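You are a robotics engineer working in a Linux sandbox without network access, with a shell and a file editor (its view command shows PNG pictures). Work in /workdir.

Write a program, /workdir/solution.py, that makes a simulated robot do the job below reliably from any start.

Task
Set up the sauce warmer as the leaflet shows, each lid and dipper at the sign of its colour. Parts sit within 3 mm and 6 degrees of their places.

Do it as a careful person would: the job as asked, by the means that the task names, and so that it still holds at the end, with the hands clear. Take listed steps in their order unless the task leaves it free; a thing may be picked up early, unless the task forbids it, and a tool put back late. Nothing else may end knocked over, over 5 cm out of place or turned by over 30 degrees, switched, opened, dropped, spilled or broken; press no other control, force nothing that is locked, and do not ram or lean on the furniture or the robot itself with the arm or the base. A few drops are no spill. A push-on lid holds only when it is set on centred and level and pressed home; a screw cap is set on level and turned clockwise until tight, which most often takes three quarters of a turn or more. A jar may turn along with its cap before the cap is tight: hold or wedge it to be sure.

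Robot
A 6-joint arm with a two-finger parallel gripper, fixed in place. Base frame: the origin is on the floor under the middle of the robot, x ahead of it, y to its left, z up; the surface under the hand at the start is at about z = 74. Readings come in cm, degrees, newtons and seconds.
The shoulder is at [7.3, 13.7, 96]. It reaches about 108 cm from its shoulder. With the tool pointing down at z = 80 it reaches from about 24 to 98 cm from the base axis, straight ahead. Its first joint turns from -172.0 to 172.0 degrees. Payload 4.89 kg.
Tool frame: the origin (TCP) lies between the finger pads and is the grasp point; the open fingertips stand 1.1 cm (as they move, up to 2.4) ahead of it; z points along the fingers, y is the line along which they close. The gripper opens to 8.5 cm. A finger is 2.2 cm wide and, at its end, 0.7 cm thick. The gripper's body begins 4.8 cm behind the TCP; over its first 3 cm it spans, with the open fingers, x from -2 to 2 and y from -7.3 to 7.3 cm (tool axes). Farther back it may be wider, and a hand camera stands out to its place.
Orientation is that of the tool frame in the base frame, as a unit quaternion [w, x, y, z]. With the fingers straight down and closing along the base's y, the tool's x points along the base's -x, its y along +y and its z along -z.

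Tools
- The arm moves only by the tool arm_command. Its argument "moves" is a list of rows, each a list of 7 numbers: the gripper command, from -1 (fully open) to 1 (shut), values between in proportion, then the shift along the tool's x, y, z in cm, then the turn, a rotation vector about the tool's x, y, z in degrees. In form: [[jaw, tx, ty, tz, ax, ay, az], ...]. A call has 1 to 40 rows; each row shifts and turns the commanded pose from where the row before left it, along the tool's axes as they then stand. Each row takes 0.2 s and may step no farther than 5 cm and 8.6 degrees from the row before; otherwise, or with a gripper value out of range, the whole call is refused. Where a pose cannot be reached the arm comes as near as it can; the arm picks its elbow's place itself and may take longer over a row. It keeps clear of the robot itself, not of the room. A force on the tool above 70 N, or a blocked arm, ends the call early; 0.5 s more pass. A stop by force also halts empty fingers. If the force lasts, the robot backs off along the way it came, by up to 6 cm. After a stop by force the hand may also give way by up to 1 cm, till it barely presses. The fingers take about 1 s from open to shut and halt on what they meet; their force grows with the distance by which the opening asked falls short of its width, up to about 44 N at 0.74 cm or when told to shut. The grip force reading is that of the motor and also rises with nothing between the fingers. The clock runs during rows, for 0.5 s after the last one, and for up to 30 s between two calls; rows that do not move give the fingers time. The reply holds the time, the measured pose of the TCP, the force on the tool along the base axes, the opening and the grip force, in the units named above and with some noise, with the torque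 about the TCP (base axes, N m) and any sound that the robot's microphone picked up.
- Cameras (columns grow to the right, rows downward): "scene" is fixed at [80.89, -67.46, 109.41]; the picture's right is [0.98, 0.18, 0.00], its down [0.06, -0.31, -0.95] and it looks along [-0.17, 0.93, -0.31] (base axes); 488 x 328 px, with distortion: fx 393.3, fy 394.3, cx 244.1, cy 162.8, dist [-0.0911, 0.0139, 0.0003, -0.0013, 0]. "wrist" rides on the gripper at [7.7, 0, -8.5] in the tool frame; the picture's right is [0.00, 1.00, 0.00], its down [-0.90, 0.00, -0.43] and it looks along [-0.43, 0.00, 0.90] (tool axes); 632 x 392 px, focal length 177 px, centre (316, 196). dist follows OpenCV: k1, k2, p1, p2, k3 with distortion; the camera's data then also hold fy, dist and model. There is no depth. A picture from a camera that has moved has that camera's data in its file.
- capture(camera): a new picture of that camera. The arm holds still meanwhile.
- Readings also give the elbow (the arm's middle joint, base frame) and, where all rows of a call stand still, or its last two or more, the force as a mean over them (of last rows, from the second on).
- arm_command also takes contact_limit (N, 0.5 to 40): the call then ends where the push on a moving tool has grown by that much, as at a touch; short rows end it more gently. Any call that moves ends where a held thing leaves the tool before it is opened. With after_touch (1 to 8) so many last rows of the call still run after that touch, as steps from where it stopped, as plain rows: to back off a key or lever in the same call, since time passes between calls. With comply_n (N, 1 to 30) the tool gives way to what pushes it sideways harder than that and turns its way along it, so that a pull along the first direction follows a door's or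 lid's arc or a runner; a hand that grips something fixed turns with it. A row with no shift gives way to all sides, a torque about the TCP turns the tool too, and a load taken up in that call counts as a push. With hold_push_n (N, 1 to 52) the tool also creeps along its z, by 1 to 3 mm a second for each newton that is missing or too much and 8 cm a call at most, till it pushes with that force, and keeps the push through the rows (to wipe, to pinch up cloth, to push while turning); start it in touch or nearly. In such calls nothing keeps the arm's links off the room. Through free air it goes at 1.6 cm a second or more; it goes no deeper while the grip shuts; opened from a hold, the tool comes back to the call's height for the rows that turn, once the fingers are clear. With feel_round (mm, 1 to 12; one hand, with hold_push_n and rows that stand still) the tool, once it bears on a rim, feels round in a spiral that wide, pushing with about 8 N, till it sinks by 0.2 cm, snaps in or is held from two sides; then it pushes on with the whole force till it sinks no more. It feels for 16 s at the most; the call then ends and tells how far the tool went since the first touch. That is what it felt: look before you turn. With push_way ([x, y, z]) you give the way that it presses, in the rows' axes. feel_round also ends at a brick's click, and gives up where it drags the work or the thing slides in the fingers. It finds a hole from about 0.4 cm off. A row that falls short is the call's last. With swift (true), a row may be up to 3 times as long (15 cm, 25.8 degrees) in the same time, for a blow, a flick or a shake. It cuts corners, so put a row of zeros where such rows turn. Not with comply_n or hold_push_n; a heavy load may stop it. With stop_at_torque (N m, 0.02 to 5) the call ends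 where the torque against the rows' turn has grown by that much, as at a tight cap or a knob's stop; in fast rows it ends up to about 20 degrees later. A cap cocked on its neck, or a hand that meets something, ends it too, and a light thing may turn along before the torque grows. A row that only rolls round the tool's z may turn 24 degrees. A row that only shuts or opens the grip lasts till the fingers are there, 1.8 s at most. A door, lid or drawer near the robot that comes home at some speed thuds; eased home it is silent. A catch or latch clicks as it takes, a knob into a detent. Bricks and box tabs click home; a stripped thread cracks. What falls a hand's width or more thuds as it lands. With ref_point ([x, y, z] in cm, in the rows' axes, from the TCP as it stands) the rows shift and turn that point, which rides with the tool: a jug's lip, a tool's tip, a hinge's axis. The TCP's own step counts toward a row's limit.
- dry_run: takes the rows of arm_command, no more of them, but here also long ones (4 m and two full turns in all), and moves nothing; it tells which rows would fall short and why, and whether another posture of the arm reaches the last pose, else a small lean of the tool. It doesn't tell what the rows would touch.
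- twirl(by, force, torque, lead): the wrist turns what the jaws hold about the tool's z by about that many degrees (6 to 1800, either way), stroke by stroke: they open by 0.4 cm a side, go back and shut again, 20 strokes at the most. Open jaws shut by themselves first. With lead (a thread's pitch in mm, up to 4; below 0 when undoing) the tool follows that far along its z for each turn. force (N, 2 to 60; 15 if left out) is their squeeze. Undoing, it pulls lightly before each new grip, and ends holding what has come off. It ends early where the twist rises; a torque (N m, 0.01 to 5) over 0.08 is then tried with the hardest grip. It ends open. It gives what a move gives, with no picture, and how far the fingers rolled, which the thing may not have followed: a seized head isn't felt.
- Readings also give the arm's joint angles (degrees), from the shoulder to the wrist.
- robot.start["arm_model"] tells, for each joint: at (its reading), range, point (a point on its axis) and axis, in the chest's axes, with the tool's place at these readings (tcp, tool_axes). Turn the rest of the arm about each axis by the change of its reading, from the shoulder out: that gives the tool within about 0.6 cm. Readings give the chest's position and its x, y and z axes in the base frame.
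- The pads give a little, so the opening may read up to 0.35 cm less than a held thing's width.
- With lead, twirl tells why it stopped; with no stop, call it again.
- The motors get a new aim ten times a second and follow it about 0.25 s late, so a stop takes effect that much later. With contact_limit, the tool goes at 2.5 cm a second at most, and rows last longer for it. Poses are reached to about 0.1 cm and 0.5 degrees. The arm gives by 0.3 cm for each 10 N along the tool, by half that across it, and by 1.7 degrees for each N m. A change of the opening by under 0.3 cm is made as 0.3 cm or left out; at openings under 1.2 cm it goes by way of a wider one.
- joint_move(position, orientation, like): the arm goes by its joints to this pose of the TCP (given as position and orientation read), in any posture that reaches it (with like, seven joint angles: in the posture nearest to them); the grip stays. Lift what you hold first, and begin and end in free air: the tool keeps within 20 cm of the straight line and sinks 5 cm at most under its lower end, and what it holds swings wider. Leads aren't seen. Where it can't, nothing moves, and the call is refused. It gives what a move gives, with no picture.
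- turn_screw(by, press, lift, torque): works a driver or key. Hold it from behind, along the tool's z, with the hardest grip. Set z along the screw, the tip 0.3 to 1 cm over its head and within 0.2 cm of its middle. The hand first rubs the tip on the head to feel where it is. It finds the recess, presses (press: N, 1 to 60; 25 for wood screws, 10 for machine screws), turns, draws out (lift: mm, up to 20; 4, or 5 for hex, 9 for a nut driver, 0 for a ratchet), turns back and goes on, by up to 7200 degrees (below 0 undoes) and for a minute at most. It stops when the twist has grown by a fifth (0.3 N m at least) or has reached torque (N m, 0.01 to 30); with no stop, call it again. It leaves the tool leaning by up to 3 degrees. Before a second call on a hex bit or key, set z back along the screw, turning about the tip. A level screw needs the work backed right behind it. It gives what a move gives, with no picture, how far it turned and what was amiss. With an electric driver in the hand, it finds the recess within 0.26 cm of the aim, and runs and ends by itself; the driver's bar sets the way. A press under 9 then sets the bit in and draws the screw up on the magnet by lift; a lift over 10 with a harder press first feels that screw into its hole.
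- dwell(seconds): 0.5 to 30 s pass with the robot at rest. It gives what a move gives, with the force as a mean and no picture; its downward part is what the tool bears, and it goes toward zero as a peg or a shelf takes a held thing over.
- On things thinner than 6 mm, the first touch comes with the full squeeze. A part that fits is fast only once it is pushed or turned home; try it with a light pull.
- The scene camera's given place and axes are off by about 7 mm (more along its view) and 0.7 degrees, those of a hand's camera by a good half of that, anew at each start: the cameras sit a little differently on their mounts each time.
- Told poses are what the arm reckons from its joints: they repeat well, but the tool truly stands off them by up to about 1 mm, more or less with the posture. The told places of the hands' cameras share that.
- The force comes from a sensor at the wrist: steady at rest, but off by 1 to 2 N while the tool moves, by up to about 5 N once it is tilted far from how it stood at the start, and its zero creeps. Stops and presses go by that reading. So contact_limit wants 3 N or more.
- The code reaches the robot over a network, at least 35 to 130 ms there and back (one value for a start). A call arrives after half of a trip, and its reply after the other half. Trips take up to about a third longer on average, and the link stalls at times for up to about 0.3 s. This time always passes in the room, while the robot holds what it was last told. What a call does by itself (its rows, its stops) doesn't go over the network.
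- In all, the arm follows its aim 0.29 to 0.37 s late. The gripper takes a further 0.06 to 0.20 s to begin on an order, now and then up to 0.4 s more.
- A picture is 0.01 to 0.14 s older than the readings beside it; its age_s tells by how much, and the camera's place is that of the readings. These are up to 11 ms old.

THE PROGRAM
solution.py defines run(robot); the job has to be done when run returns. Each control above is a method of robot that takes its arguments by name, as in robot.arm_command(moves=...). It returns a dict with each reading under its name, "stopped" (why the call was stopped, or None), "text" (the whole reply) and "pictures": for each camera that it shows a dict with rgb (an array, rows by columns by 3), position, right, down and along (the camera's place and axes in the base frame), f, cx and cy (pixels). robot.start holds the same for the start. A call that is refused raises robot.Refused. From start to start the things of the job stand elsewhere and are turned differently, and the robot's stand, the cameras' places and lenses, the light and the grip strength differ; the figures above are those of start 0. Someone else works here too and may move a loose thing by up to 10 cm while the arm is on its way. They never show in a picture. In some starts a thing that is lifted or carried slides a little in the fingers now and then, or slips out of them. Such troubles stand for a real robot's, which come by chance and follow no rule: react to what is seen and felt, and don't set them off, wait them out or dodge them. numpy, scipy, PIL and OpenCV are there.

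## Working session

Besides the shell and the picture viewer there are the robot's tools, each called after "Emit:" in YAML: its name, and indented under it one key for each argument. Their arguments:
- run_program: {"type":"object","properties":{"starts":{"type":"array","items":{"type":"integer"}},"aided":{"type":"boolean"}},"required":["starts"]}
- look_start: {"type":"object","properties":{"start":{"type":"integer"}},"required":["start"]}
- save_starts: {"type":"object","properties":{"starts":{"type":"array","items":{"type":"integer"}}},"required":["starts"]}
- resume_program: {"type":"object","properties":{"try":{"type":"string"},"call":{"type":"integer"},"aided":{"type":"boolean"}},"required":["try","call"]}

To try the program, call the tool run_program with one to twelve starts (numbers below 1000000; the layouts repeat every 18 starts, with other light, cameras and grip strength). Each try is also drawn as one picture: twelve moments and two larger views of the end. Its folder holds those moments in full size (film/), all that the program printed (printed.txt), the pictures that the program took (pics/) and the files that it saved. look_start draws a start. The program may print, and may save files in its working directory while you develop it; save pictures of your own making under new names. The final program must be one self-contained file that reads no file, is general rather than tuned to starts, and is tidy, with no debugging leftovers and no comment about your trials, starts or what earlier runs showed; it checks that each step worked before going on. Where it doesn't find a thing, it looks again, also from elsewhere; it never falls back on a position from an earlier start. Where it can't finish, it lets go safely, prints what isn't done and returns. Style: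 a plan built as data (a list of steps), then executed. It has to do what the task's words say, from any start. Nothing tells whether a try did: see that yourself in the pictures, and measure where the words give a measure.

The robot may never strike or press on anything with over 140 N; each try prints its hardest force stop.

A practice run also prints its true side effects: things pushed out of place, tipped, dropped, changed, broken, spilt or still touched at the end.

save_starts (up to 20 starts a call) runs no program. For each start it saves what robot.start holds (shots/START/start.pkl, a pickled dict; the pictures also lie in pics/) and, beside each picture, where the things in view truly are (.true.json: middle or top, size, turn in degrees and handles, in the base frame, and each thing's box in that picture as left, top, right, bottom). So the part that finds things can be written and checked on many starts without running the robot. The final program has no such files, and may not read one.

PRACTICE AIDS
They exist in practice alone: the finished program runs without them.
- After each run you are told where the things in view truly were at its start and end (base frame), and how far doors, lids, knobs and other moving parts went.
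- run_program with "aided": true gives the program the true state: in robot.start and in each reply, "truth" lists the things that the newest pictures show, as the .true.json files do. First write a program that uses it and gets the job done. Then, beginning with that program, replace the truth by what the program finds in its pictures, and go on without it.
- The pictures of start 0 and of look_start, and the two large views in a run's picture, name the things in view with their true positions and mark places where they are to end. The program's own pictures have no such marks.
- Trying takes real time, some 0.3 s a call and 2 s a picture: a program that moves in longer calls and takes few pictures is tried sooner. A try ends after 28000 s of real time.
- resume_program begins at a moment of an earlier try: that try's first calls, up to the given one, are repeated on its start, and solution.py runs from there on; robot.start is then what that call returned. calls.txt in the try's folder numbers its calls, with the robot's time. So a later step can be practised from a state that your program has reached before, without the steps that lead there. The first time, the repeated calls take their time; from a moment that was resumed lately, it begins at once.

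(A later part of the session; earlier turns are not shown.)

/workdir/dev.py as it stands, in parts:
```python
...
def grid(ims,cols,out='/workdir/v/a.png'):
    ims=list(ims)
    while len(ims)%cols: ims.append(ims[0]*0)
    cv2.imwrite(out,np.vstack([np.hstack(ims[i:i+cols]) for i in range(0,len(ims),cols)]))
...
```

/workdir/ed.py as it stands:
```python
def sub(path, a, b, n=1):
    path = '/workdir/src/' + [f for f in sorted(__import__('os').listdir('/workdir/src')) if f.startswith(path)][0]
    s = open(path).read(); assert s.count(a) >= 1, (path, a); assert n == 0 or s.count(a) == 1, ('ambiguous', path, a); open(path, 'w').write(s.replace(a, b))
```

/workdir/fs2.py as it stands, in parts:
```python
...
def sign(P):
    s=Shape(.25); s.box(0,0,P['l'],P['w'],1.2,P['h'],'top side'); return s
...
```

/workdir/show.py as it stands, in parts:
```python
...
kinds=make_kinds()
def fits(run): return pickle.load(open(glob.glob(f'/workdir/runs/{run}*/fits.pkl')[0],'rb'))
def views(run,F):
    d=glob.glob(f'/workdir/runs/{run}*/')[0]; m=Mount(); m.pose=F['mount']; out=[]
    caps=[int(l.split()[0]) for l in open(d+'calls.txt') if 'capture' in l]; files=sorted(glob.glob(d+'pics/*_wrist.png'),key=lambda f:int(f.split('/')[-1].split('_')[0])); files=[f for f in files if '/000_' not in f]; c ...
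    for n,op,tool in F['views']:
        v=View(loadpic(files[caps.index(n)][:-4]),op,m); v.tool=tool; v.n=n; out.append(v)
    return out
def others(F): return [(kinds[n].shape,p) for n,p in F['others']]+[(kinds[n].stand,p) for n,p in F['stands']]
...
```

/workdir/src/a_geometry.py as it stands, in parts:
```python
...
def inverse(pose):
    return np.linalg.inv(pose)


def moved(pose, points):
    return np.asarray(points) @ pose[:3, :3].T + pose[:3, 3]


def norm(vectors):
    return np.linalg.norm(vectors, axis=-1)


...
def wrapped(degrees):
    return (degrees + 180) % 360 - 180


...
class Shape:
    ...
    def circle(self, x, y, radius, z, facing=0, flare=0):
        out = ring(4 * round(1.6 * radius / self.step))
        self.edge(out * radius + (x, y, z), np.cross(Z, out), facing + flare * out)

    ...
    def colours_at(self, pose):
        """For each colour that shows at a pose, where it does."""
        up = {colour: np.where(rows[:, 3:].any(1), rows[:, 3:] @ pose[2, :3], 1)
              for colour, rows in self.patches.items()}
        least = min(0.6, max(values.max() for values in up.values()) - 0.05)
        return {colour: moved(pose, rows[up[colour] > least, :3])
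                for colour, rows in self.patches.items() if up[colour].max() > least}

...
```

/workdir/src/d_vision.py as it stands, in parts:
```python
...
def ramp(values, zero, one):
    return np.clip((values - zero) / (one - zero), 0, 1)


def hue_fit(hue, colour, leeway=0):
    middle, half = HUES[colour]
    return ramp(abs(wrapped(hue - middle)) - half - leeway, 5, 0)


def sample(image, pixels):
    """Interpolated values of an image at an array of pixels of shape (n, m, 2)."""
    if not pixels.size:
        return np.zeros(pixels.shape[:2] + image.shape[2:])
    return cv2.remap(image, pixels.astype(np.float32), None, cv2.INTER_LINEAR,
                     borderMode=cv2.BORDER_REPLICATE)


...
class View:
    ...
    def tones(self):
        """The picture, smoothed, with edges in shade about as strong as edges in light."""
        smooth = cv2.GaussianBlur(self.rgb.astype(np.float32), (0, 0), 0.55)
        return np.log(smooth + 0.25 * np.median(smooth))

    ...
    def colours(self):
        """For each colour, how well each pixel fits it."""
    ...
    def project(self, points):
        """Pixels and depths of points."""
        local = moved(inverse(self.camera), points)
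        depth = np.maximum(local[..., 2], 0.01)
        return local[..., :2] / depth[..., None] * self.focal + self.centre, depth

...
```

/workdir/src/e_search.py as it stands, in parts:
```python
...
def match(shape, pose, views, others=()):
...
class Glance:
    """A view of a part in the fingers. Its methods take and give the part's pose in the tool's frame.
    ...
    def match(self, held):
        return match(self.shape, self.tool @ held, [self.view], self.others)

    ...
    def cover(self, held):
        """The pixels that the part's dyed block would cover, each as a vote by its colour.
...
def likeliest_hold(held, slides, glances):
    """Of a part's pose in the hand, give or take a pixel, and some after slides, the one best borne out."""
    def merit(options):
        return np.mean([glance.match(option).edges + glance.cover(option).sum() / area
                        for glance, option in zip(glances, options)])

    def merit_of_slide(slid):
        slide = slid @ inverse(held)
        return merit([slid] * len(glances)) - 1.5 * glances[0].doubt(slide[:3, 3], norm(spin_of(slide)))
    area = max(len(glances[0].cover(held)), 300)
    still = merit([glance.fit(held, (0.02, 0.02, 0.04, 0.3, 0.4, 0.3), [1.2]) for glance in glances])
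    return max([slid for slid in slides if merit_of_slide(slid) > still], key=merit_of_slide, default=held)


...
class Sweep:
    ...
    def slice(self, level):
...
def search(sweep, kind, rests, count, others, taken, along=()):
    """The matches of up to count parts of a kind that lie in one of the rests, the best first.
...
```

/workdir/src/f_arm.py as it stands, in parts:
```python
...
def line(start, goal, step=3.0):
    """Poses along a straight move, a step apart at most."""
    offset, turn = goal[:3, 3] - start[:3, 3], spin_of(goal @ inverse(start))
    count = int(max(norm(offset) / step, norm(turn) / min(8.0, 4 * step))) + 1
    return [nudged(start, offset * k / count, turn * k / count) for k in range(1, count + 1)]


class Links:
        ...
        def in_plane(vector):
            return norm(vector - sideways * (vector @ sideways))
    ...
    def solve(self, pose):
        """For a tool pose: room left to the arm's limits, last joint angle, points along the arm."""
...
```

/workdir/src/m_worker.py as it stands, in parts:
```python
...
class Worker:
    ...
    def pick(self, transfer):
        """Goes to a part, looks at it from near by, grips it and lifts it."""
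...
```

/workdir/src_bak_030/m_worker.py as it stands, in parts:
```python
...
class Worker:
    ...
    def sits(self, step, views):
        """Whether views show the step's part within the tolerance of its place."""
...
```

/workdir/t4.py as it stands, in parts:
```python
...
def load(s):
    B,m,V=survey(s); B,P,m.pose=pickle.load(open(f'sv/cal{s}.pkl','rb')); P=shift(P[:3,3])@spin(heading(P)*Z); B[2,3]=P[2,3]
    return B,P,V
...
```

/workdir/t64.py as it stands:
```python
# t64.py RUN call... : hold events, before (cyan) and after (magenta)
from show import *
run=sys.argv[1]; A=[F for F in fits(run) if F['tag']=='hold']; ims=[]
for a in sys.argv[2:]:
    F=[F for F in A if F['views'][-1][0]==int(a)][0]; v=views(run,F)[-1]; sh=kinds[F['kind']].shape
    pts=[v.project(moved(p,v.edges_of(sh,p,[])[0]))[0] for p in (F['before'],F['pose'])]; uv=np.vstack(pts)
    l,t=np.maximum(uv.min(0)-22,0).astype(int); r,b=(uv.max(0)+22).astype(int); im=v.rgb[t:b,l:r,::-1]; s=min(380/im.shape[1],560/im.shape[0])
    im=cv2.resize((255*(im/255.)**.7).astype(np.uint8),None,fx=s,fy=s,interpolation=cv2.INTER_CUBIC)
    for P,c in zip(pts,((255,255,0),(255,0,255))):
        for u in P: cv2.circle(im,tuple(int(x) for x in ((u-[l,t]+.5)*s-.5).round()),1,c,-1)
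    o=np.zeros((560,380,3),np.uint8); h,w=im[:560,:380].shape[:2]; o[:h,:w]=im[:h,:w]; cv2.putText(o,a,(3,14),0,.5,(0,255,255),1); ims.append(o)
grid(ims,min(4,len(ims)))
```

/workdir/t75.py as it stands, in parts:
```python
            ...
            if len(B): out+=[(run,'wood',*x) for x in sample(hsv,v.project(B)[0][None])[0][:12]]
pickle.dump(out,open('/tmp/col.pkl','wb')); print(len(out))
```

```bash
cd /workdir; cat > t76.py <<'E'
from dev import *
D=pickle.load(open('/tmp/col.pkl','rb')); c=np.array([d[1] for d in D]); A=np.array([d[2:] for d in D],float); A[:,0]=wrapped(A[:,0]); runs=np.array([d[0] for d in D])
W,H=1100,600; im=np.full((H,W,3),255,np.uint8); px=lambda h:int(40+(h+25)/195*(W-50)) ; px=lambda h:int(40+(h+20)/90*(W-50)); py=lambda s:int(H-25-s*(H-40))
for h in range(-20,70,5): cv2.line(im,(px(h),10),(px(h),H-22),(220,220,220)); cv2.putText(im,str(h),(px(h)-8,H-8),0,.4,(0,0,0))
for s in np.arange(0,1.01,.1): cv2.line(im,(38,py(s)),(W,py(s)),(220,220,220)); cv2.putText(im,f'{s:.1f}',(2,py(s)+4),0,.4,(0,0,0))
for n,k in (('wood',(120,60,0)),('yellow',(0,180,220)),('red',(0,0,220))):
    for h,s,v in A[c==n]: cv2.circle(im,(px(h),py(s)),1,k,-1)
cv2.imwrite('v/a.png',im)
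g=A[c=='green']; print('green',np.percentile(g,[1,5,50,95,99],axis=0))
for n,st in (('red',(.42,.55)),('green',(.22,.35)),('yellow',(.52,.64))):
    f=hue_fit(A[:,0],n)*ramp(A[:,1],*st); print(n,f[c==n].mean().round(2),f[c=='wood'].mean().round(3),sorted((round(f[(c==n)&(runs==r)].mean(),2),r) for r in set(runs[c==n]))[:4])
E
python3 t76.py
```

```text
green [[107.63   0.22   0.11]
 [113.79   0.3    0.14]
 [129.     0.48   0.34]
 [143.78   0.54   0.55]
 [155.11   0.58   0.64]]
red 0.92 0.0 [(np.float64(0.64), np.str_('035_start32')), (np.float64(0.74), np.str_('035_start21')), (np.float64(0.82), np.str_('052_start36')), (np.float64(0.84), np.str_('042_start7'))]
green 0.94 0.0 [(np.float64(0.81), np.str_('037_start20')), (np.float64(0.85), np.str_('035_start32')), (np.float64(0.86), np.str_('052_start38')), (np.float64(0.87), np.str_('037_start34'))]
yellow 0.86 0.001 [(np.float64(0.58), np.str_('052_start39')), (np.float64(0.66), np.str_('052_start38')), (np.float64(0.73), np.str_('037_start35')), (np.float64(0.78), np.str_('037_start34'))]
```

View /workdir/v/a.png

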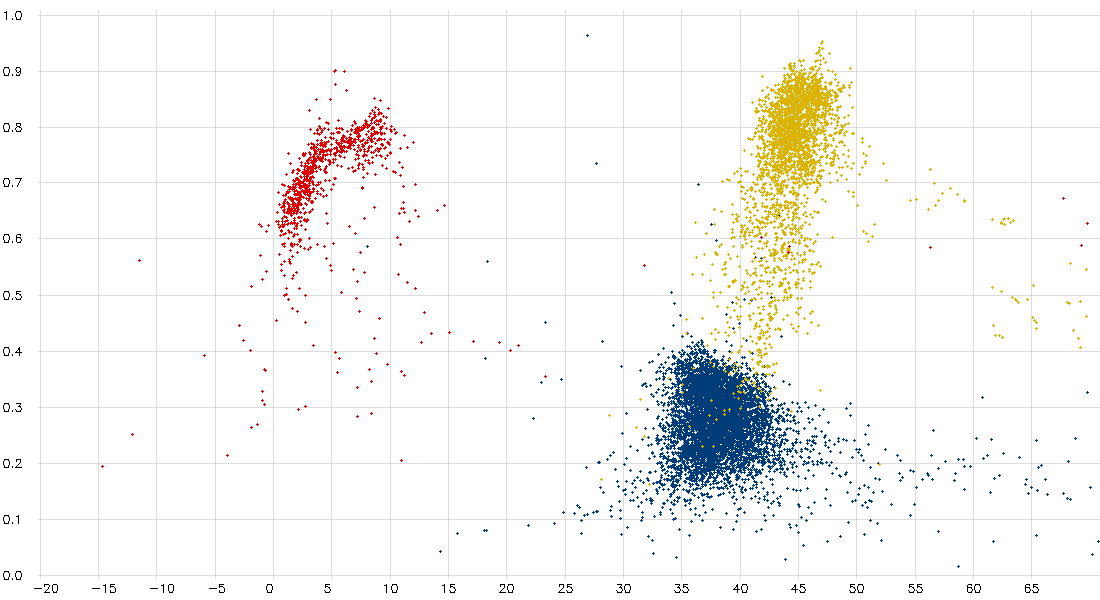

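```bash
cd /workdir; cat > t77.py <<'E'
from show import *
F=[F for F in fits('052_start36') if F['views'][-1][0]==487 and F['tag']=='exam'][-1]; sh=kinds[F['kind']].shape
for v in views('052_start36',F): print(sample(v.hsv,v.project(sh.colours_at(F['pose'])['yellow'])[0][None])[0].T)
ims=[]
for run in ('052_start36','052_start39','052_start38','052_start40','052_start41','037_start35','035_start32','042_start7','037_start20'):
    F=fits(run)[0]; v=views(run,F)[0]; h,s,l=cv2.split(v.hsv)
    old=v.colours['yellow']; new=hue_fit(h,'yellow')*ramp(s+.015*np.clip(h-40,-5,5),.46,.58)*ramp(l,.06,.12)
    im=v.rgb[:,:,::-1].astype(float)*.6; im[...,0]+=255*np.clip(new-old,0,1); im[...,2]+=255*np.clip(new-old,0,1); ims.append(cv2.resize(np.uint8(np.clip(im,0,255))[:300],None,fx=.75,fy=.75,interpolation=cv2.INTER_AREA))
grid(ims,3)
E
python3 t77.py
```

```text
[[50.28 49.55 49.01 48.81 55.96 56.26 56.54 57.54]
 [ 0.72  0.73  0.74  0.7   0.69  0.68  0.69  0.66]
 [ 0.74  0.72  0.7   0.68  0.82  0.83  0.83  0.83]]
[[55.52 55.11 54.83 54.31 60.13 59.55 58.76 59.  ]
 [ 0.7   0.7   0.69  0.68  0.63  0.64  0.65  0.64]
 [ 0.85  0.85  0.85  0.85  0.85  0.85  0.84  0.85]]
[[44.87 45.07 43.91 43.74 65.45 69.09 69.22 70.4 ]
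 [ 0.83  0.81  0.81  0.81  0.51  0.47  0.48  0.48]
 [ 0.58  0.58  0.55  0.53  0.86  0.88  0.88  0.89]]
```

View /workdir/v/a.png

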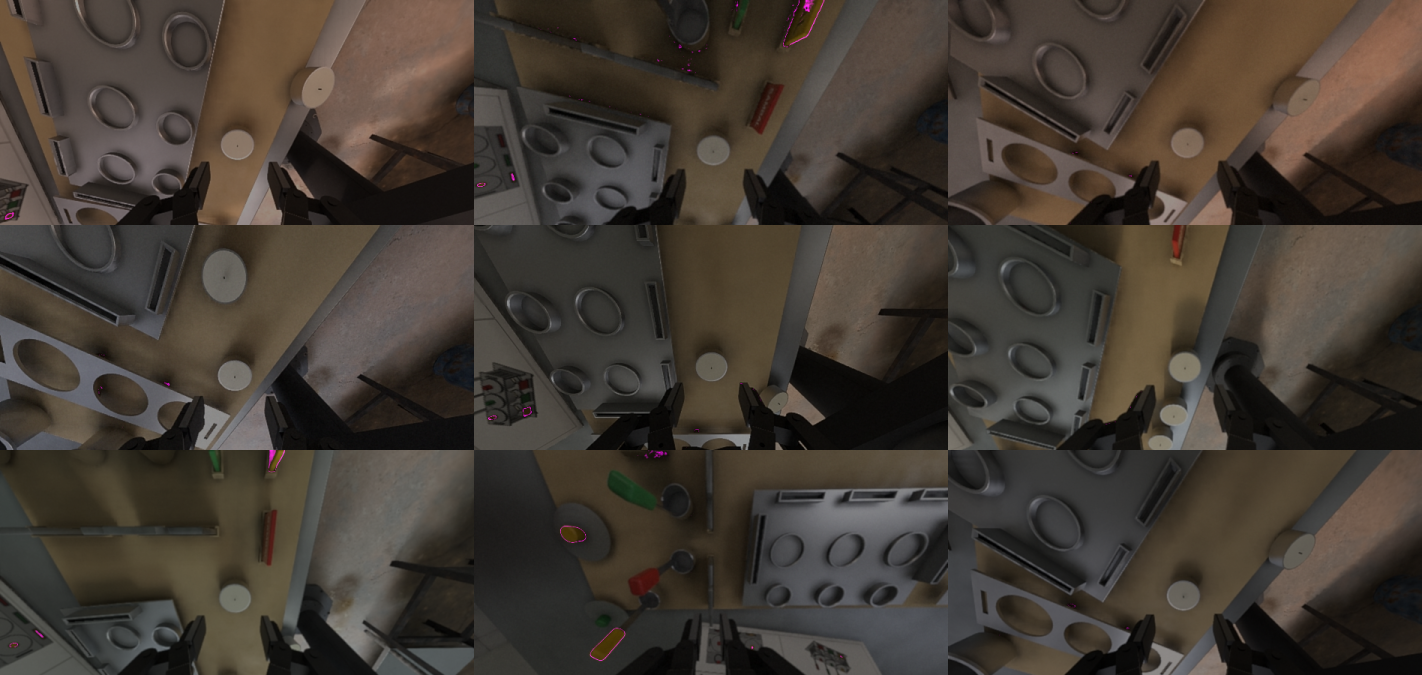

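```bash
cd /workdir; python3 - <<'E'
from ed import sub
sub('d_','''        """Hue, saturation and brightness, without the cast that shows on the grey gripper."""
        gripper = self.rgb[ndimage.binary_erosion(self.free == 0, iterations=8)].mean(0)
        balanced = np.float32(self.rgb * (gripper[1] / gripper / 255))
''','''        """Hue, saturation and brightness, without the cast that shows on the grey gripper.

        What is overexposed is left as it is.
        """
        gripper = self.rgb[ndimage.binary_erosion(self.free == 0, iterations=8)].mean(0)
        balanced = np.float32(self.rgb / 255 * (gripper[1] / gripper) ** ramp(self.rgb / 255, 1, 0.85))
''')
sub('f_','''        self.knuckle = in_plane(tcp - self.hand * axis[6] - point[5])
''','''        self.knuckle = in_plane(tcp - self.hand * axis[6] - point[5])
        self.overshoot = 0.0

    def admit(self, pose):
        """Widens the limits as far as to take in the pose that the arm is in, so that it can get away."""
        self.overshoot = max(self.overshoot + 0.1 - self.solve(pose)[0], 0)
''')
sub('f_','''        return room, roll, points
''','''        return room + self.overshoot, roll, points
''')
sub('f_','''        self.opening, self.force = reply''','''        self.links.admit(self.pose)
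        self.opening, self.force = reply''')
sub('x_',"carried=[(W.world.load.kind.name, p) for _, p in views[0].carried if","carried=[(W.world.load.kind.name, p) for _, p in (views[0].carried if views else []) if")
E
grep -n "self.force\|\.force" src/[a-s]_*.py; python3 t77.py | grep -v "^ \["; timeout 500 python3 t75.py; python3 t76.py
```

```text
src/f_arm.py:106:        self.opening, self.force = reply["gripper_width"], np.array(reply["ft_force"])
[[43.92 44.27 44.62 44.63 43.42 43.22 43.62 43.87]
[[44.45 44.24 43.9  43.38 47.51 46.91 46.81 46.66]
[[43.77 44.08 43.32 43.22 45.23 46.68 47.01 47.9 ]
12245
green [[107.63   0.22   0.11]
 [113.79   0.3    0.14]
 [129.     0.48   0.34]
 [143.78   0.54   0.55]
 [155.11   0.58   0.64]]
red 0.92 0.0 [(np.float64(0.64), np.str_('035_start32')), (np.float64(0.74), np.str_('035_start21')), (np.float64(0.84), np.str_('042_start7')), (np.float64(0.86), np.str_('052_start39'))]
green 0.94 0.0 [(np.float64(0.81), np.str_('037_start20')), (np.float64(0.85), np.str_('035_start32')), (np.float64(0.86), np.str_('052_start38')), (np.float64(0.87), np.str_('037_start34'))]
yellow 0.87 0.001 [(np.float64(0.58), np.str_('052_start39')), (np.float64(0.66), np.str_('052_start38')), (np.float64(0.75), np.str_('037_start35')), (np.float64(0.78), np.str_('037_start34'))]
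```

```bash
cd /workdir; python3 t64.py 052_start36 630; cp v/a.png v/b1.png; python3 t64.py 052_start39 445 450 530; python3 - <<'E'
import cv2,numpy as np
a=cv2.imread('/workdir/v/b1.png'); b=cv2.imread('/workdir/v/a.png'); cv2.imwrite('/workdir/v/a.png',np.hstack([a[:,:380],b])[:400])
E
```

```text
(no output)
```

View /workdir/v/a.png

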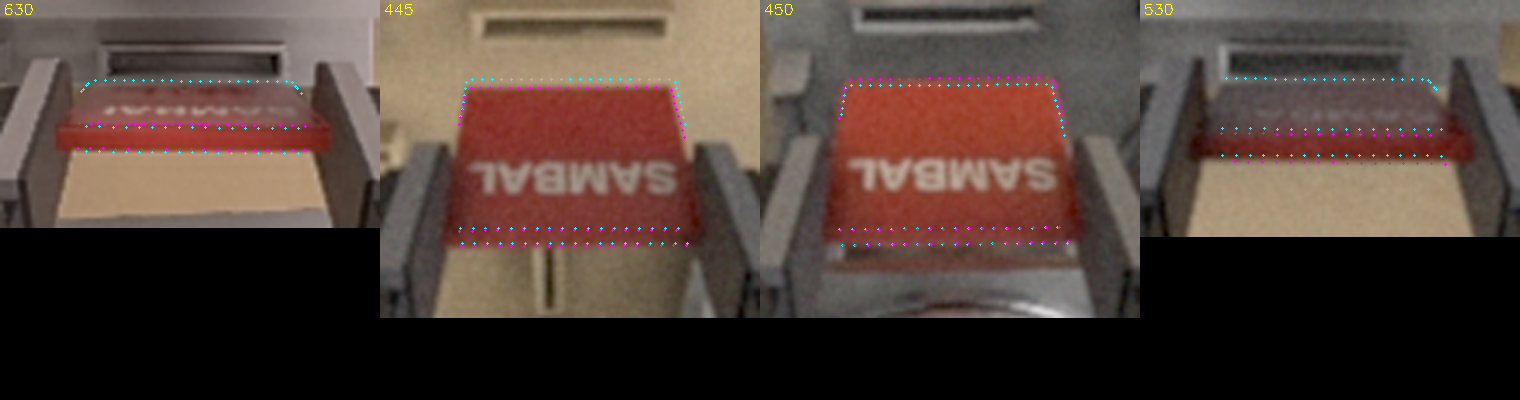

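```bash
cd /workdir; cat > t78.py <<'E'
from show import *
run='052_start39'; A=[F for F in fits(run) if F['tag']=='hold']
for n in (445,450,454,460):
    F=[F for F in A if F['views'][-1][0]==n][0]; v=views(run,F)[-1]; sh=kinds[F['kind']].shape
    eye=moved(inverse(F['pose']),v.eye); s=np.sign(eye[1])
    a,b=[v.project(moved(p,np.array([[0,s*.235,0]])))[0][0] for p in (F['before'],F['pose'])]
    r=np.arange(int(a[1])-6,int(a[1])+6); c=slice(int(a[0])-20,int(a[0])+20); T=v.tones[:,c].mean(1)
    print(n,a.round(1),b.round(1)); print(r); print(v.rgb[r][:,c].mean(1).T.round()); print(norm(T[r+1]-T[r-1])/2)
E
python3 t78.py; cat t67.py
```

```text
445 [320.3 205.6] [319.6 208.2]
[199 200 201 202 203 204 205 206 207 208 209 210]
[[138. 140. 142. 144. 145. 145. 147. 150. 145. 123. 106. 106.]
 [114. 115. 117. 119. 120. 120. 122. 123. 111.  77.  44.  32.]
 [ 83.  84.  84.  86.  86.  87.  89.  91.  83.  54.  27.  21.]]
[0.02 0.02 0.02 0.02 0.01 0.02 0.02 0.06 0.27 0.46 0.39 0.15]
450 [319.7 208.4] [319.8 206.4]
[202 203 204 205 206 207 208 209 210 211 212 213]
[[ 56.  57.  56.  58.  68.  93. 119. 132. 135. 136. 135. 134.]
 [ 53.  53.  53.  52.  49.  50.  49.  43.  39.  39.  39.  38.]
 [ 51.  51.  51.  50.  46.  45.  40.  31.  25.  25.  24.  23.]]
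[0.02 0.01 0.02 0.08 0.17 0.2  0.17 0.14 0.07 0.02 0.01 0.01]
454 [319.8 206.7] [319.8 206.7]
[200 201 202 203 204 205 206 207 208 209 210 211]
[[ 42.  44.  45.  45.  45.  49.  60.  83. 107. 119. 122. 123.]
 [ 40.  42.  43.  44.  43.  43.  43.  45.  44.  40.  37.  35.]
 [ 38.  40.  40.  41.  41.  42.  40.  40.  36.  28.  24.  23.]]
[0.04 0.03 0.02 0.01 0.03 0.1  0.18 0.21 0.17 0.13 0.07 0.03]
460 [319.9 206.4] [319.9 206.4]
[200 201 202 203 204 205 206 207 208 209 210 211]
[[ 98.  73.  41.  21.  13.  18.  51.  89. 109. 115. 120. 122.]
 [ 84.  58.  29.  13.   8.  13.  36.  55.  51.  39.  36.  35.]
 [ 71.  50.  24.  11.   7.  12.  34.  51.  43.  28.  23.  22.]]
[0.23 0.52 0.61 0.41 0.03 0.5  0.61 0.3  0.2  0.19 0.08 0.03]
# t67.py RUN call... : replay of hold checks with the present code (one view)
from show import *
run=sys.argv[1]; A=[F for F in fits(run) if F['tag']=='hold']
for a in sys.argv[2:]:
    F=[F for F in A if F['views'][-1][0]==int(a)][0]; v=views(run,F)[-1]; sh=kinds[F['kind']].shape; held=inverse(v.tool)@F['before']
    g=Glance(sh,v,v.tool,others(F)); r=likeliest_hold(held,g.slides(held),[g]); s=r@inverse(held); print(a,F['kind'],s[:3,3],spin_of(s))
```

```bash
cd /workdir; cat > t79.py <<'E'
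# insertion statistics from logs
import glob,re,collections,sys
S=collections.defaultdict(collections.Counter)
for f in sorted(glob.glob('runs/*/log.txt')):
    run=f.split('/')[1]
    if int(run[:3])<int(sys.argv[1]): continue
    kind=None; seq=''; lean=''
    def flush():
        global seq
        if seq: S[kind][seq]+=1
        if seq and seq!='T' and len(sys.argv)>2 and sys.argv[2] in kind: print(run,at,lean,seq)
        seq=''
    for l in open(f):
        m=re.match(r'\[(\d+)\] (\w+) (\w+): pick.*(lean \S+)',l)
        if m: flush(); kind=m[3]; at=m[1]; lean=m[4]
        if ' home True' in l: seq+='T'
        if ' home False' in l: seq+='F'
        if 'feel_round' in l: seq+='o'
        if 'SITS '+str(kind) in l.replace('red ','').replace('green ','').replace('yellow ','') and ' False' in l and seq: seq+='!'
        if 'SLID' in l: seq+='s'
    flush()
for k,c in S.items(): print(k,dict(c.most_common()))
E
python3 t79.py 35 sign
```

```text
035_start21 499 lean 12/12 ssFsFoFFoT
035_start21 590 lean 11/60 s
035_start21 651 lean 60/30 s
035_start21 677 lean 46/48 sFFoT
035_start21 704 lean 12/12 sT
035_start24 394 lean 12/12 FTT
035_start32 457 lean 12/12 sFFosFFoT
035_start32 499 lean 12/12 sFssFoT
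035_start32 535 lean 12/12 ssFsFoT
037_start20 368 lean 12/12 ssT
037_start27 405 lean 12/12 FFoT
037_start27 446 lean 12/12 sFsFoT
037_start35 415 lean 12/12 sFFoT
037_start35 448 lean 12/12 sT
038_start22 348 lean 12/12 sT
038_start22 387 lean 12/12 FTT
038_start23 354 lean 12/12 sFTT
038_start23 397 lean 12/12 sT
038_start26 341 lean 12/12 sFFoT
038_start26 385 lean 12/12 FTT
038_start30 416 lean 12/12 sT
038_start30 435 lean 12/12 sFFoT
038_start30 469 lean 12/12 ssFFoT
038_start31 356 lean 12/12 sT
038_start31 395 lean 12/12 sFFoT
038_start33 344 lean 12/12 sT
038_start33 367 lean 12/12 FsTT
042_start7 989 lean 12/12 s
042_start7 1092 lean 12/12 s
043_start15 1065 lean 28/24 sssT!
043_start15 1122 lean 28/48 ss
043_start15 1150 lean 24/24 sT!
044_start13 614 lean 12/12 FFoT
044_start13 701 lean 22/48 sFFoT
044_start13 839 lean 16/30 s
044_start13 893 lean 43/48 ssFFosFFoT
044_start16 729 lean 12/12 s
044_start16 784 lean 24/24 sT!
044_start16 908 lean 32/35 ss
044_start16 937 lean 24/24 sT!
044_start16 967 lean 35/35 ssT
044_start16 1066 lean 43/48 sFFosFFosFFoT
044_start16 1168 lean 17/45 ss
044_start16 1196 lean 0/45 s
044_start16 1221 lean 44/48 sT
044_start5 748 lean 15/45 s
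044_start5 823 lean 43/48 ssFFosFFoT
044_start5 918 lean 46/48 sFFoTTraceback (most recent call last):
  File "/workdir/t79.py", line 21, in <module>
    flush()
    ~~~~~^^
  File "/workdir/t79.py", line 11, in flush
    if seq and seq!='T' and len(sys.argv)>2 and sys.argv[2] in kind: print(run,at,lean,seq)
                                                ^^^^^^^^^^^^^^^^^^^
TypeError: argument of type 'NoneType' is not iterable
```

```bash
cd /workdir; sed -i "s/sys.argv\[2\] in kind/sys.argv[2] in str(kind)/" t79.py; python3 t79.py 35 sign | tail -24
```

```text
044_start5 823 lean 43/48 ssFFosFFoT
044_start5 918 lean 46/48 sFFoT
052_start36 574 lean 12/12 FFoT
052_start36 617 lean 24/24 sT!
052_start36 668 lean 38/35 s
052_start38 330 lean 12/12 sFFoT
052_start38 381 lean 12/12 sT
052_start39 374 lean 12/12 sFFoT
052_start39 404 lean 12/12 ssFFoT
052_start39 437 lean 12/12 ssFFosFsFoFsFoFs
052_start39 517 lean 24/24 sT!
052_start39 575 lean 33/35 sFFoT
052_start40 364 lean 12/12 FTT
052_start40 409 lean 12/12 FFoT
052_start41 354 lean 12/12 FTT
052_start41 397 lean 12/12 FTT
candle {'T': 62, 'FTT': 9, 'FFoT': 6, 'sT': 5, 's': 3, 'sFFoFFoFFoT': 1}
panel {'T': 36, 'FFoT': 7, 'FTT': 6, 's': 3, 'sT': 2, 'FFosFFoT': 2, 'FFosFTT': 1, 'sFFosFFoT': 1, 'FssFosFFoT': 1, 'FFosFsFosFTT': 1, 'sFFosFTT': 1}
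plate {'sT': 21, 'ssT': 2, 's': 2, 'T': 1}
pot {'T': 59, 'sT': 7, 's': 1, 'T!': 1, 'ssT!': 1, 'ssT': 1, 'FFosFTT': 1}
lid {'T': 63, 'sT': 3}
dipper {'T': 41, 's': 20, 'sT': 14, 'sT!': 4, 'ssT': 3, 'sFFoT': 2, 'ss': 2, 'FsTsFFosFFosFs': 1, 'sFsFoFFoFFoT': 1, 'sFTT': 1, 'sFFosFFoFsFosFs': 1, 'ssFTT': 1, 'FTT': 1, 'FsTT': 1, 'sFFosFsFosFTT': 1, 'FFosFTT': 1}
sign {'T': 20, 'sFFoT': 10, 's': 9, 'sT': 9, 'FTT': 6, 'sT!': 5, 'FFoT': 4, 'ss': 3, 'ssT': 2, 'ssFFoT': 2, 'ssFFosFFoT': 2, 'ssFsFoFFoT': 1, 'sFFosFFoT': 1, 'sFssFoT': 1, 'ssFsFoT': 1, 'sFsFoT': 1, 'sFTT': 1, 'FsTT': 1, 'sssT!': 1, 'sFFosFFosFFoT': 1, 'ssFFosFsFoFsFoFs': 1}
None {'sssssss': 1}
```

```bash
cd /workdir; cat > t80.py <<'E'
# sign insertions: in-hand error (truth) and where it went in
from show import *
import re
for f in sorted(glob.glob('runs/*/log.txt')):
    run=f.split('/')[1]
    if int(run[:3])<35 or run[:3] in('042','043','044'): continue
    L=open(f).read().split('\n'); A=None
    idx=[i for i,l in enumerate(L) if ': pick' in l]+[len(L)]
    for i,j in zip(idx,idx[1:]):
        if sys.argv[1]+': pick' not in L[i] or ' tilt 0 ' not in L[i]: continue
        B=L[i:j]; H=[l for l in B if ' home ' in l]
        if not H: continue
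        A=A or [F for F in fits(run) if F['tag']=='hold']; n0=int(H[0][1:H[0].index(']')]); F=[F for F in A if F['views'][-1][0]<=n0][-1]; base=[p for n,p in F['others'] if n=='base'][0]; tool=F['views'][-1][2]
        side=np.sign((inverse(base)@tool)[1,0]); held=[l for l in B[:B.index(H[0])] if ('hold' in l or 'SLID' in l) and 'true' in l]; sits=[l for l in B if 'SITS' in l and sys.argv[1] in l]
        vec=lambda l,after: np.array(re.search(re.escape(after)+r'\s*\[([^\]]*)\]',l)[1].split(),float)
        last=H[-1]; print(run,n0,re.search(r'lean \S+',L[i])[0],'cam','in ' if side>0 else 'out',''.join('T' if 'True' in h else 'F' for h in H),vec(H[0],'True' if 'True' in H[0] else 'False')[:2],vec(last,'True' if 'True' in last else 'False')[:2],
          'err',(vec(held[-1],'true')-vec(sits[0],'true')) if held and sits and 'true' in sits[0] else '', re.search(r'tilt \d+',held[-1])[0] if held else '', 'sits',vec(sits[0],'True') if sits and 'True' in sits[0] else '')
E
python3 t80.py sign
```

```text
035_start21 518 lean 12/12 cam out FFFFT [-0.    0.05] [-0.1   0.37] err [ 0.12 -0.42  0.3 ] tilt 0 sits [0.05 0.06 0.01]
035_start21 724 lean 12/12 cam out T [-0.03 -0.07] [-0.03 -0.07] err [ 0.12 -0.03  0.12] tilt 2 sits [ 0.05  0.   -0.02]
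035_start24 391 lean 12/12 cam out T [0.07 0.01] [0.07 0.01] err [-0.07 -0.01  0.03] tilt 1 sits [-0.01 -0.04 -0.  ]
035_start24 412 lean 12/12 cam out FTT [0.03 0.09] [0.01 0.09] err [ 0.02 -0.03  0.1 ] tilt 1 sits [0.06 0.04 0.  ]
035_start24 438 lean 12/12 cam out T [-0.02  0.08] [-0.02  0.08] err [ 0.04 -0.11  0.09] tilt 1 sits [ 0.01 -0.04 -0.03]
035_start32 476 lean 12/12 cam out FFFFT [0.01 0.08] [ 0.08 -0.19] err [-0.02  0.09 -0.12] tilt 1 sits [ 0.09 -0.04  0.  ]
035_start32 517 lean 12/12 cam out FFT [0.06 0.03] [0.02 0.4 ] err [-0.06 -0.07  0.23] tilt 1 sits [ 0.02  0.02 -0.02]
035_start32 554 lean 12/12 cam out FFT [-0.02 -0.02] [-0.05  0.11] err [ 0.06 -0.3   0.21] tilt 1 sits [ 0.04 -0.12 -0.02]
037_start20 384 lean 12/12 cam out T [ 0.02 -0.  ] [ 0.02 -0.  ] err [-0.05 -0.08  0.07] tilt 1 sits [0.01 0.03 0.02]
037_start20 401 lean 12/12 cam out T [ 0.   -0.06] [ 0.   -0.06] err [ 0.    0.1  -0.08] tilt 2 sits [-0.    0.04  0.  ]
037_start20 418 lean 12/12 cam out T [0.03 0.02] [0.03 0.02] err [-0.01  0.06 -0.03] tilt 2 sits [-0.08  0.   -0.01]
037_start27 419 lean 12/12 cam out FFT [-0.09 -0.  ] [-0.16  0.04] err [ 0.07 -0.1   0.07] tilt 1 sits [-0.    0.06  0.01]
037_start27 443 lean 12/12 cam out T [0.02 0.07] [0.02 0.07] err [ 0.01 -0.06  0.03] tilt 1 sits [0.   0.03 0.01]
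037_start27 463 lean 12/12 cam out FFT [-0.02  0.04] [0.02 0.  ] err [ 0.09  0.29 -0.08] tilt 1 sits [ 0.06  0.02 -0.01]
037_start34 561 lean 12/12 cam out T [0.01 0.08] [0.01 0.08] err [ 0.04  0.   -0.02] tilt 3 sits [0.01 0.03 0.  ]
037_start34 581 lean 12/12 cam out T [0.02 0.07] [0.02 0.07] err [-0.07 -0.02  0.02] tilt 2 sits [ 0.02 -0.02  0.  ]
037_start34 599 lean 12/12 cam out T [-0.03  0.06] [-0.03  0.06] err [ 0.01 -0.05  0.06] tilt 2 sits [-0.01  0.03 -0.01]
037_start35 412 lean 12/12 cam out T [0.01 0.03] [0.01 0.03] err [-0.07  0.02  0.  ] tilt 1 sits [-0.02  0.02  0.02]
037_start35 437 lean 12/12 cam out FFT [ 0.01 -0.02] [0.03 0.17] err [-0.01  0.05 -0.01] tilt 2 sits [ 0.01 -0.02  0.02]
037_start35 464 lean 12/12 cam out T [ 0.03 -0.03] [ 0.03 -0.03] err [0.   0.03 0.03] tilt 1 sits [-0.02 -0.03  0.  ]
038_start22 367 lean 12/12 cam out T [-0.02  0.03] [-0.02  0.03] err [-0.09 -0.1   0.05] tilt 2 sits [0.05 0.02 0.02]
038_start22 384 lean 12/12 cam out T [0.   0.07] [0.   0.07] err [ 0.07 -0.12  0.07] tilt 1 sits [-0.03 -0.01 -0.  ]
038_start22 401 lean 12/12 cam out FTT [ 0.03 -0.04] [-0.03  0.07] err [-0.07 -0.08  0.  ] tilt 1 sits [ 0.    0.04 -0.02]
038_start23 370 lean 12/12 cam out FTT [0.03 0.01] [0.03 0.03] err [-0.07 -0.19  0.14] tilt 1 sits [0.02 0.07 0.01]
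038_start23 394 lean 12/12 cam out T [-0.01  0.08] [-0.01  0.08] err [-0.04 -0.11  0.03] tilt 3 sits [ 0.02  0.06 -0.  ]
038_start23 414 lean 12/12 cam out T [ 0.01 -0.08] [ 0.01 -0.08] err [ 0.09  0.04 -0.01] tilt 1 sits [-0.06  0.02 -0.02]
038_start26 356 lean 12/12 cam out FFT [0.03 0.14] [0.01 0.17] err [ 0.08 -0.13 -0.01] tilt 2 sits [ 0.    0.07 -0.  ]
038_start26 382 lean 12/12 cam out T [0.03 0.11] [0.03 0.11] err [ 0.02 -0.19 -0.01] tilt 1 sits [-0.05  0.03 -0.02]
038_start26 401 lean 12/12 cam out FTT [-0.01  0.06] [-0.03  0.09] err [ 0.09  0.   -0.05] tilt 3 sits [ 0.01  0.01 -0.01]
038_start30 432 lean 12/12 cam out T [-0.01 -0.06] [-0.01 -0.06] err [-0.06  0.01  0.08] tilt 1 sits [0.01 0.03 0.01]
038_start30 454 lean 12/12 cam out FFT [ 0.   -0.07] [ 0.   -0.07] err [ 0.01  0.1  -0.16] tilt 0 sits [-0.02  0.   -0.01]
038_start30 487 lean 12/12 cam out FFT [-0.04 -0.  ] [-0.05 -0.28] err [ 0.04  0.17 -0.05] tilt 3 sits [ 0.04  0.03 -0.02]
038_start31 373 lean 12/12 cam out T [ 0.06 -0.03] [ 0.06 -0.03] err [-0.17  0.02  0.08] tilt 1 sits [0.   0.04 0.01]
038_start31 392 lean 12/12 cam out T [-0.07  0.09] [-0.07  0.09] err [-0.01 -0.05  0.1 ] tilt 2 sits [-0.09 -0.05 -0.  ]
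038_start31 412 lean 12/12 cam out FFT [ 0.01 -0.05] [ 0.05 -0.04] err [-0.05  0.04 -0.05] tilt 2 sits [ 0.02 -0.01 -0.02]
038_start33 364 lean 12/12 cam out T [-0.03 -0.09] [-0.03 -0.09] err [0.01 0.04 0.02] tilt 3 sits [-0.   -0.02 -0.02]
038_start33 382 lean 12/12 cam out FTT [-0.02 -0.05] [ 0.02 -0.04] err [-0.04 -0.12  0.11] tilt 1 sits [-0.04  0.03 -0.01]
038_start33 408 lean 12/12 cam out T [-0.    0.06] [-0.    0.06] err [0.01 0.01 0.03] tilt 1 sits [ 0.02  0.   -0.01]
052_start36 590 lean 12/12 cam out FFT [-0.03  0.  ] [-0.13  0.04] err [ 0.08 -0.11 -0.1 ] tilt 2 sits [ 0.01  0.02 -0.  ]
052_start36 614 lean 12/12 cam out T [0.01 0.05] [0.01 0.05] err [ 0.03 -0.03  0.06] tilt 1 sits [-0.01  0.04 -0.02]
052_start36 634 lean 24/24 cam in  T [-0.04  0.11] [-0.04  0.11] err [-0.38 -1.51  1.82] tilt 13 sits [-0.02 -0.09 -0.01]
052_start36 708 lean 24/24 cam in  T [-0.01 -0.08] [-0.01 -0.08] err [0.07 0.06 0.06] tilt 1 sits [ 0.   -0.07  0.  ]
052_start38 346 lean 12/12 cam out FFT [-0.02 -0.02] [ 0.19 -0.06] err [-0.18  0.11 -0.05] tilt 0 sits [0.   0.02 0.01]
052_start38 378 lean 12/12 cam out T [0.03 0.02] [0.03 0.02] err [-0.01 -0.02 -0.08] tilt 3 sits [-0.05 -0.07 -0.  ]
052_start38 397 lean 12/12 cam out T [ 0.04 -0.03] [ 0.04 -0.03] err [0.02 0.   0.05] tilt 1 sits [ 0.   -0.03 -0.01]
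052_start39 390 lean 12/12 cam out FFT [ 0.   -0.04] [0.04 0.01] err [ 0.01  0.13 -0.11] tilt 1 sits [ 0.01 -0.05  0.01]
052_start39 424 lean 12/12 cam out FFT [-0.04 -0.11] [-0.02 -0.15] err [-0.01  0.11  0.  ] tilt 3 sits [-0.02  0.    0.  ]
052_start39 456 lean 12/12 cam out FFFFFFF [-0.   -0.05] [-0.06 -0.28] err  tilt 0 sits 
052_start39 563 lean 24/24 cam in  T [0.02 0.  ] [0.02 0.  ] err [ 0.14  0.63 -0.23] tilt 18 sits 
052_start40 381 lean 12/12 cam out FTT [0.07 0.1 ] [-0.    0.04] err [ 0.   -0.07 -0.02] tilt 2 sits [-0.02 -0.05  0.01]
052_start40 406 lean 12/12 cam out T [0.04 0.1 ] [0.04 0.1 ] err [ 0.02 -0.02  0.1 ] tilt 2 sits [-0.01 -0.03  0.01]
052_start40 423 lean 12/12 cam out FFT [-0.06  0.09] [ 0.   -0.02] err [-0.03 -0.03  0.  ] tilt 2 sits [-0.03 -0.03 -0.01]
052_start41 369 lean 12/12 cam out FTT [0.03 0.12] [0.   0.01] err [ 0.08  0.01 -0.01] tilt 1 sits [-0.04  0.    0.02]
052_start41 394 lean 12/12 cam out T [0.01 0.02] [0.01 0.02] err [ 0.12 -0.04  0.04] tilt 2 sits [-0.07  0.02 -0.01]
052_start41 414 lean 12/12 cam out FTT [0.03 0.08] [-0.05  0.09] err [ 0.12 -0.04  0.01] tilt 1 sits [-0.03  0.01 -0.02]
```

```bash
cd /workdir; cat > t81.py <<'E'
# all logged slides: share of edges shown after/before, with the truth after the slide
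from show import *
import re
for f in sorted(glob.glob('runs/*/log.txt')):
    run=f.split('/')[1]
    if int(run[:3])<int(sys.argv[1]): continue
    L={int(l[1:l.index(']')]):l.strip() for l in open(f) if ' SLID' in l and 'true' in l}
    if not L: continue
    for F in fits(run):
        n=F['views'][-1][0] if F['views'] else 0
        if F['tag']!='hold' or n not in L or F['kind'] in('plate','panel'): continue
        v=views(run,F)[-1]; sh=kinds[F['kind']].shape; a,b=[match(sh,p,[v],others(F)) for p in (F['before'],F['pose'])]
        if b.shown<.88*a.shown: print(run,n,F['kind'],f'e {a.edges:.2f}->{b.edges:.2f} shown x{b.shown/a.shown:.2f}',re.sub(r'\s+',' ',L[n][L[n].index('[',3):]),flush=True)
E
timeout 550 python3 t81.py 35
```

```text
035_start21 516 yellow sign e 0.33->0.68 shown x0.83 [-0.32 -0.01 -1.51] [ 0. -0. 0.] | true [ 0.04 -0.43 0.05] tilt 0
035_start21 524 yellow sign e 0.30->0.63 shown x0.83 [-0.33 -0.02 -1.51] [ 0. -0. 0.] | true [ 0.05 -0.45 0.03] tilt 0
035_start21 603 green sign e 0.17->0.79 shown x0.83 [-1.59 -0.04 -0.56] [ 0.1 -1.7 -0.2] | true [-0.12 -0.15 -0.32] tilt 5
035_start21 665 green sign e 0.03->0.80 shown x0.76 [-0.97 0.01 -1.38] [0.1 0.2 0.2] | true [ 0.1 -0.06 -0.3 ] tilt 91
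035_start21 691 green sign e 0.31->0.80 shown x0.83 [-1.36 -0.04 -1.03] [ 0. -0.3 0.2] | true [-0.13 -0.26 -0.22] tilt 2
035_start21 719 red sign e 0.23->0.77 shown x0.85 [-0.09 0.06 -1.47] [-0.1 2.3 -0.1] | true [-0.01 -0.06 -0.21] tilt 2
035_start24 101 candle e 0.12->0.65 shown x0.79 [ 0.05 -0.03 -1.45] [-0. 0. 0.] | true [ 0.11 0.08 -0.25] tilt 1
035_start32 470 yellow sign e 0.18->0.79 shown x0.85 [ 0.03 -0.04 -1.56] [0.2 2.4 0.1] | true [-0.03 0.1 -0.21] tilt 3
035_start32 514 green sign e 0.46->0.50 shown x0.86 [ 0.22 0.01 -1.41] [-0.5 9.9 -0.2] | true [-0.07 -0.08 0.09] tilt 1
035_start32 521 green sign e 0.13->0.69 shown x0.81 [-1.2 -0.03 -1.12] [ 0.4 -6.8 -0.1] | true [-0.01 -0.53 0.18] tilt 9
035_start32 525 green sign e 0.31->0.76 shown x0.81 [-0.37 -0.03 -1.44] [ 0.2 -0. 0. ] | true [-0.04 -0.46 0.24] tilt 2
035_start32 548 red sign e 0.22->0.64 shown x0.81 [-0.3 0.08 -1.45] [-0. 0. -0.] | true [-0.06 -0.17 -0.07] tilt 1
035_start32 552 red sign e 0.28->0.68 shown x0.82 [-0.12 -0. -1.43] [-0.4 2.7 -0.1] | true [-0.05 -0.18 -0.01] tilt 1
035_start32 560 red sign e 0.18->0.58 shown x0.81 [-0.35 -0.03 -1.46] [0. 0. 0.] | true [ 0.02 -0.2 0.1 ] tilt 2
035_start34 102 candle e 0.12->0.61 shown x0.82 [ 0.1 0.01 -1.38] [ 0.3 -0.4 0. ] | true [-0. -0.1 -0.2] tilt 1
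043_start12 254 yellow dipper e 0.37->0.60 shown x0.78 [-0.51 -0.01 0.53] [-0.1 14.6 0.1] | true [-0.07 0.13 2.14] tilt 88
043_start12 784 red dipper e 0.44->0.63 shown x0.80 [-0.23 -0.02 0.13] [ 1.6 -6. -0.7] | true [ 0.05 -0.01 -0.47] tilt 82
043_start15 1075 yellow sign e 0.58->0.78 shown x0.60 [-1. -0. -0.39] [ -0.2 -13.7 0.5] | true [-0.09 -0.63 -0.09] tilt 15
043_start15 1084 yellow sign e 0.44->0.73 shown x0.64 [-0.19 -0. 0.16] [ 0.1 -2.2 -0.2] | true [-0.08 0.51 0.19] tilt 11
043_start15 1133 yellow sign e 0.14->0.53 shown x0.48 [ 0.76 -0. -0.44] [ 0.2 14. -0.2] | true [-0.05 0.95 -0.51] tilt 70
043_start15 1165 yellow sign e 0.13->0.73 shown x0.58 [-0.97 0. -0.38] [ -0.2 -15.7 0.2] | true [-0.04 0.37 -0.76] tilt 0
044_start13 420 green dipper e 0.43->0.70 shown x0.84 [-0.87 -0.03 1.75] [ 0.2 -4. -0.1] | true [-0.07 0.05 -0.47] tilt 2
044_start13 904 red sign e 0.30->0.83 shown x0.83 [-0.25 0.01 -0.33] [-0.2 0.6 0.4] | true [ 0.03 0.09 -0.31] tilt 90
044_start13 922 red sign e 0.10->0.70 shown x0.85 [-0.53 0.02 0.28] [-0.7 -1.5 1. ] | true [0.06 0.05 0.28] tilt 1
044_start16 802 yellow sign e 0.70->0.76 shown x0.57 [-1.21 -0. -0.46] [ 0.1 -16.6 -0.1] | true [-0.07 0.76 0.05] tilt 1
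044_start16 953 yellow sign e 0.43->0.75 shown x0.77 [-1.18 -0. -0.65] [ -0.1 -18.4 0.1] | true [-0.09 0.68 -0.12] tilt 1
044_start5 834 green sign e 0.10->0.72 shown x0.83 [-0.1 -0. -0.4] [-0.2 0.7 0.5] | true [-0.15 0.17 -0.37] tilt 90
052_start36 630 red sign e 0.48->0.84 shown x0.84 [-1.31 -0. -0.09] [ -0. -15.1 0.1] | true [-0.07 0.55 0.45] tilt 2
052_start39 469 red sign e 0.22->0.39 shown x0.76 [-0.5 -0.01 -0.08] [-0. -5.1 0.5] | true [-0.07 0.09 -0.34] tilt 1
052_start39 530 red sign e 0.10->0.54 shown x0.56 [-0.98 0. -0.98] [ -0.1 -17. 0.1] | true [ 0.04 0.68 -0.59] tilt 1
052_start39 586 red sign e 0.17->0.63 shown x0.71 [-0.12 -0.01 -0.38] [0. 0.4 0. ] | true [ 0.02 0.53 -0.21] tilt 71
```

```bash
cd /workdir; python3 t67.py 043_start15 1075 1165; python3 t67.py 044_start16 802 953;  python3 t67.py 052_start36 630; python3 t67.py 052_start39 530 445; python3 - <<'E'
from ed import sub
sub('e_','''    """Of a part's pose in the hand, give or take a pixel, and some after slides, the one best borne out."""
    def merit(options):
        return np.mean([glance.match(option).edges + glance.cover(option).sum() / area
                        for glance, option in zip(glances, options)])
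''','''    """Of a part's pose in the hand, give or take a pixel, and some after slides, the one best borne out.

    A slide gains nothing by merely taking weak edges out of sight.
    """
    def merit(options):
        matches = map(Glance.match, glances, options)
        return np.mean([found.edges * min(found.shown / shown, 1) + glance.cover(option).sum() / area
                        for glance, option, found in zip(glances, options, matches)])
''')
sub('e_','''    area = max(len(glances[0].cover(held)), 300)
''','''    area, shown = max(len(glances[0].cover(held)), 300), max(glances[0].match(held).shown, 0.01)
''')
E
echo; python3 t67.py 043_start15 1075 1165; python3 t67.py 044_start16 802 953;  python3 t67.py 052_start36 630; python3 t67.py 052_start39 530 445; python3 t67.py 044_start13 420 904 922; python3 t67.py 052_start39 469 586;  python3 t64.py 043_start15 1075 1165; cp v/a.png v/b1.png; python3 t64.py 044_start16 802 953; python3 - <<'E'
import cv2,numpy as np
a=cv2.imread('/workdir/v/b1.png'); b=cv2.imread('/workdir/v/a.png'); cv2.imwrite('/workdir/v/a.png',np.hstack([a,b])[:300])
E
```

```text
1075 yellow sign [ 0.  0. -0.] [ 0.  0. -0.]
1165 yellow sign [-0.13 -0.    0.45] [-0.19 -0.41  0.35]
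802 yellow sign [0. 0. 0.] [ 0. -0. -0.]
953 yellow sign [ 0.  0. -0.] [-0.  0.  0.]
630 red sign [-0.07 -0.    0.17] [  0.02 -15.1    0.01]
530 red sign [ 0.07  0.   -0.41] [ -0.06 -16.97   0.09]
445 red sign [-0.   -0.01 -0.  ] [ 0.38 -3.68 -0.06]

1075 yellow sign [ 0.  0. -0.] [ 0.  0. -0.]
1165 yellow sign [-0.13 -0.    0.45] [-0.19 -0.41  0.35]
802 yellow sign [0. 0. 0.] [ 0. -0. -0.]
953 yellow sign [ 0.  0. -0.] [-0.  0.  0.]
630 red sign [-0.06 -0.    0.16] [0.01 1.95 0.02]
530 red sign [ 0.07  0.   -0.41] [ -0.06 -16.97   0.09]
445 red sign [-0.   -0.01 -0.  ] [ 0.38 -3.68 -0.06]
420 green dipper [0.13 0.   1.54] [ 0.   -4.47 -0.06]
904 red sign [-0.3   0.   -0.33] [-0.26  0.6   0.11]
922 red sign [-0.44 -0.    0.32] [-0.67 -1.47  0.95]
469 red sign [-0.1   0.   -0.17] [ 0.07  2.03 -0.15]
586 red sign [-0.19 -0.   -0.29] [-0.07 -9.64  0.13]
```

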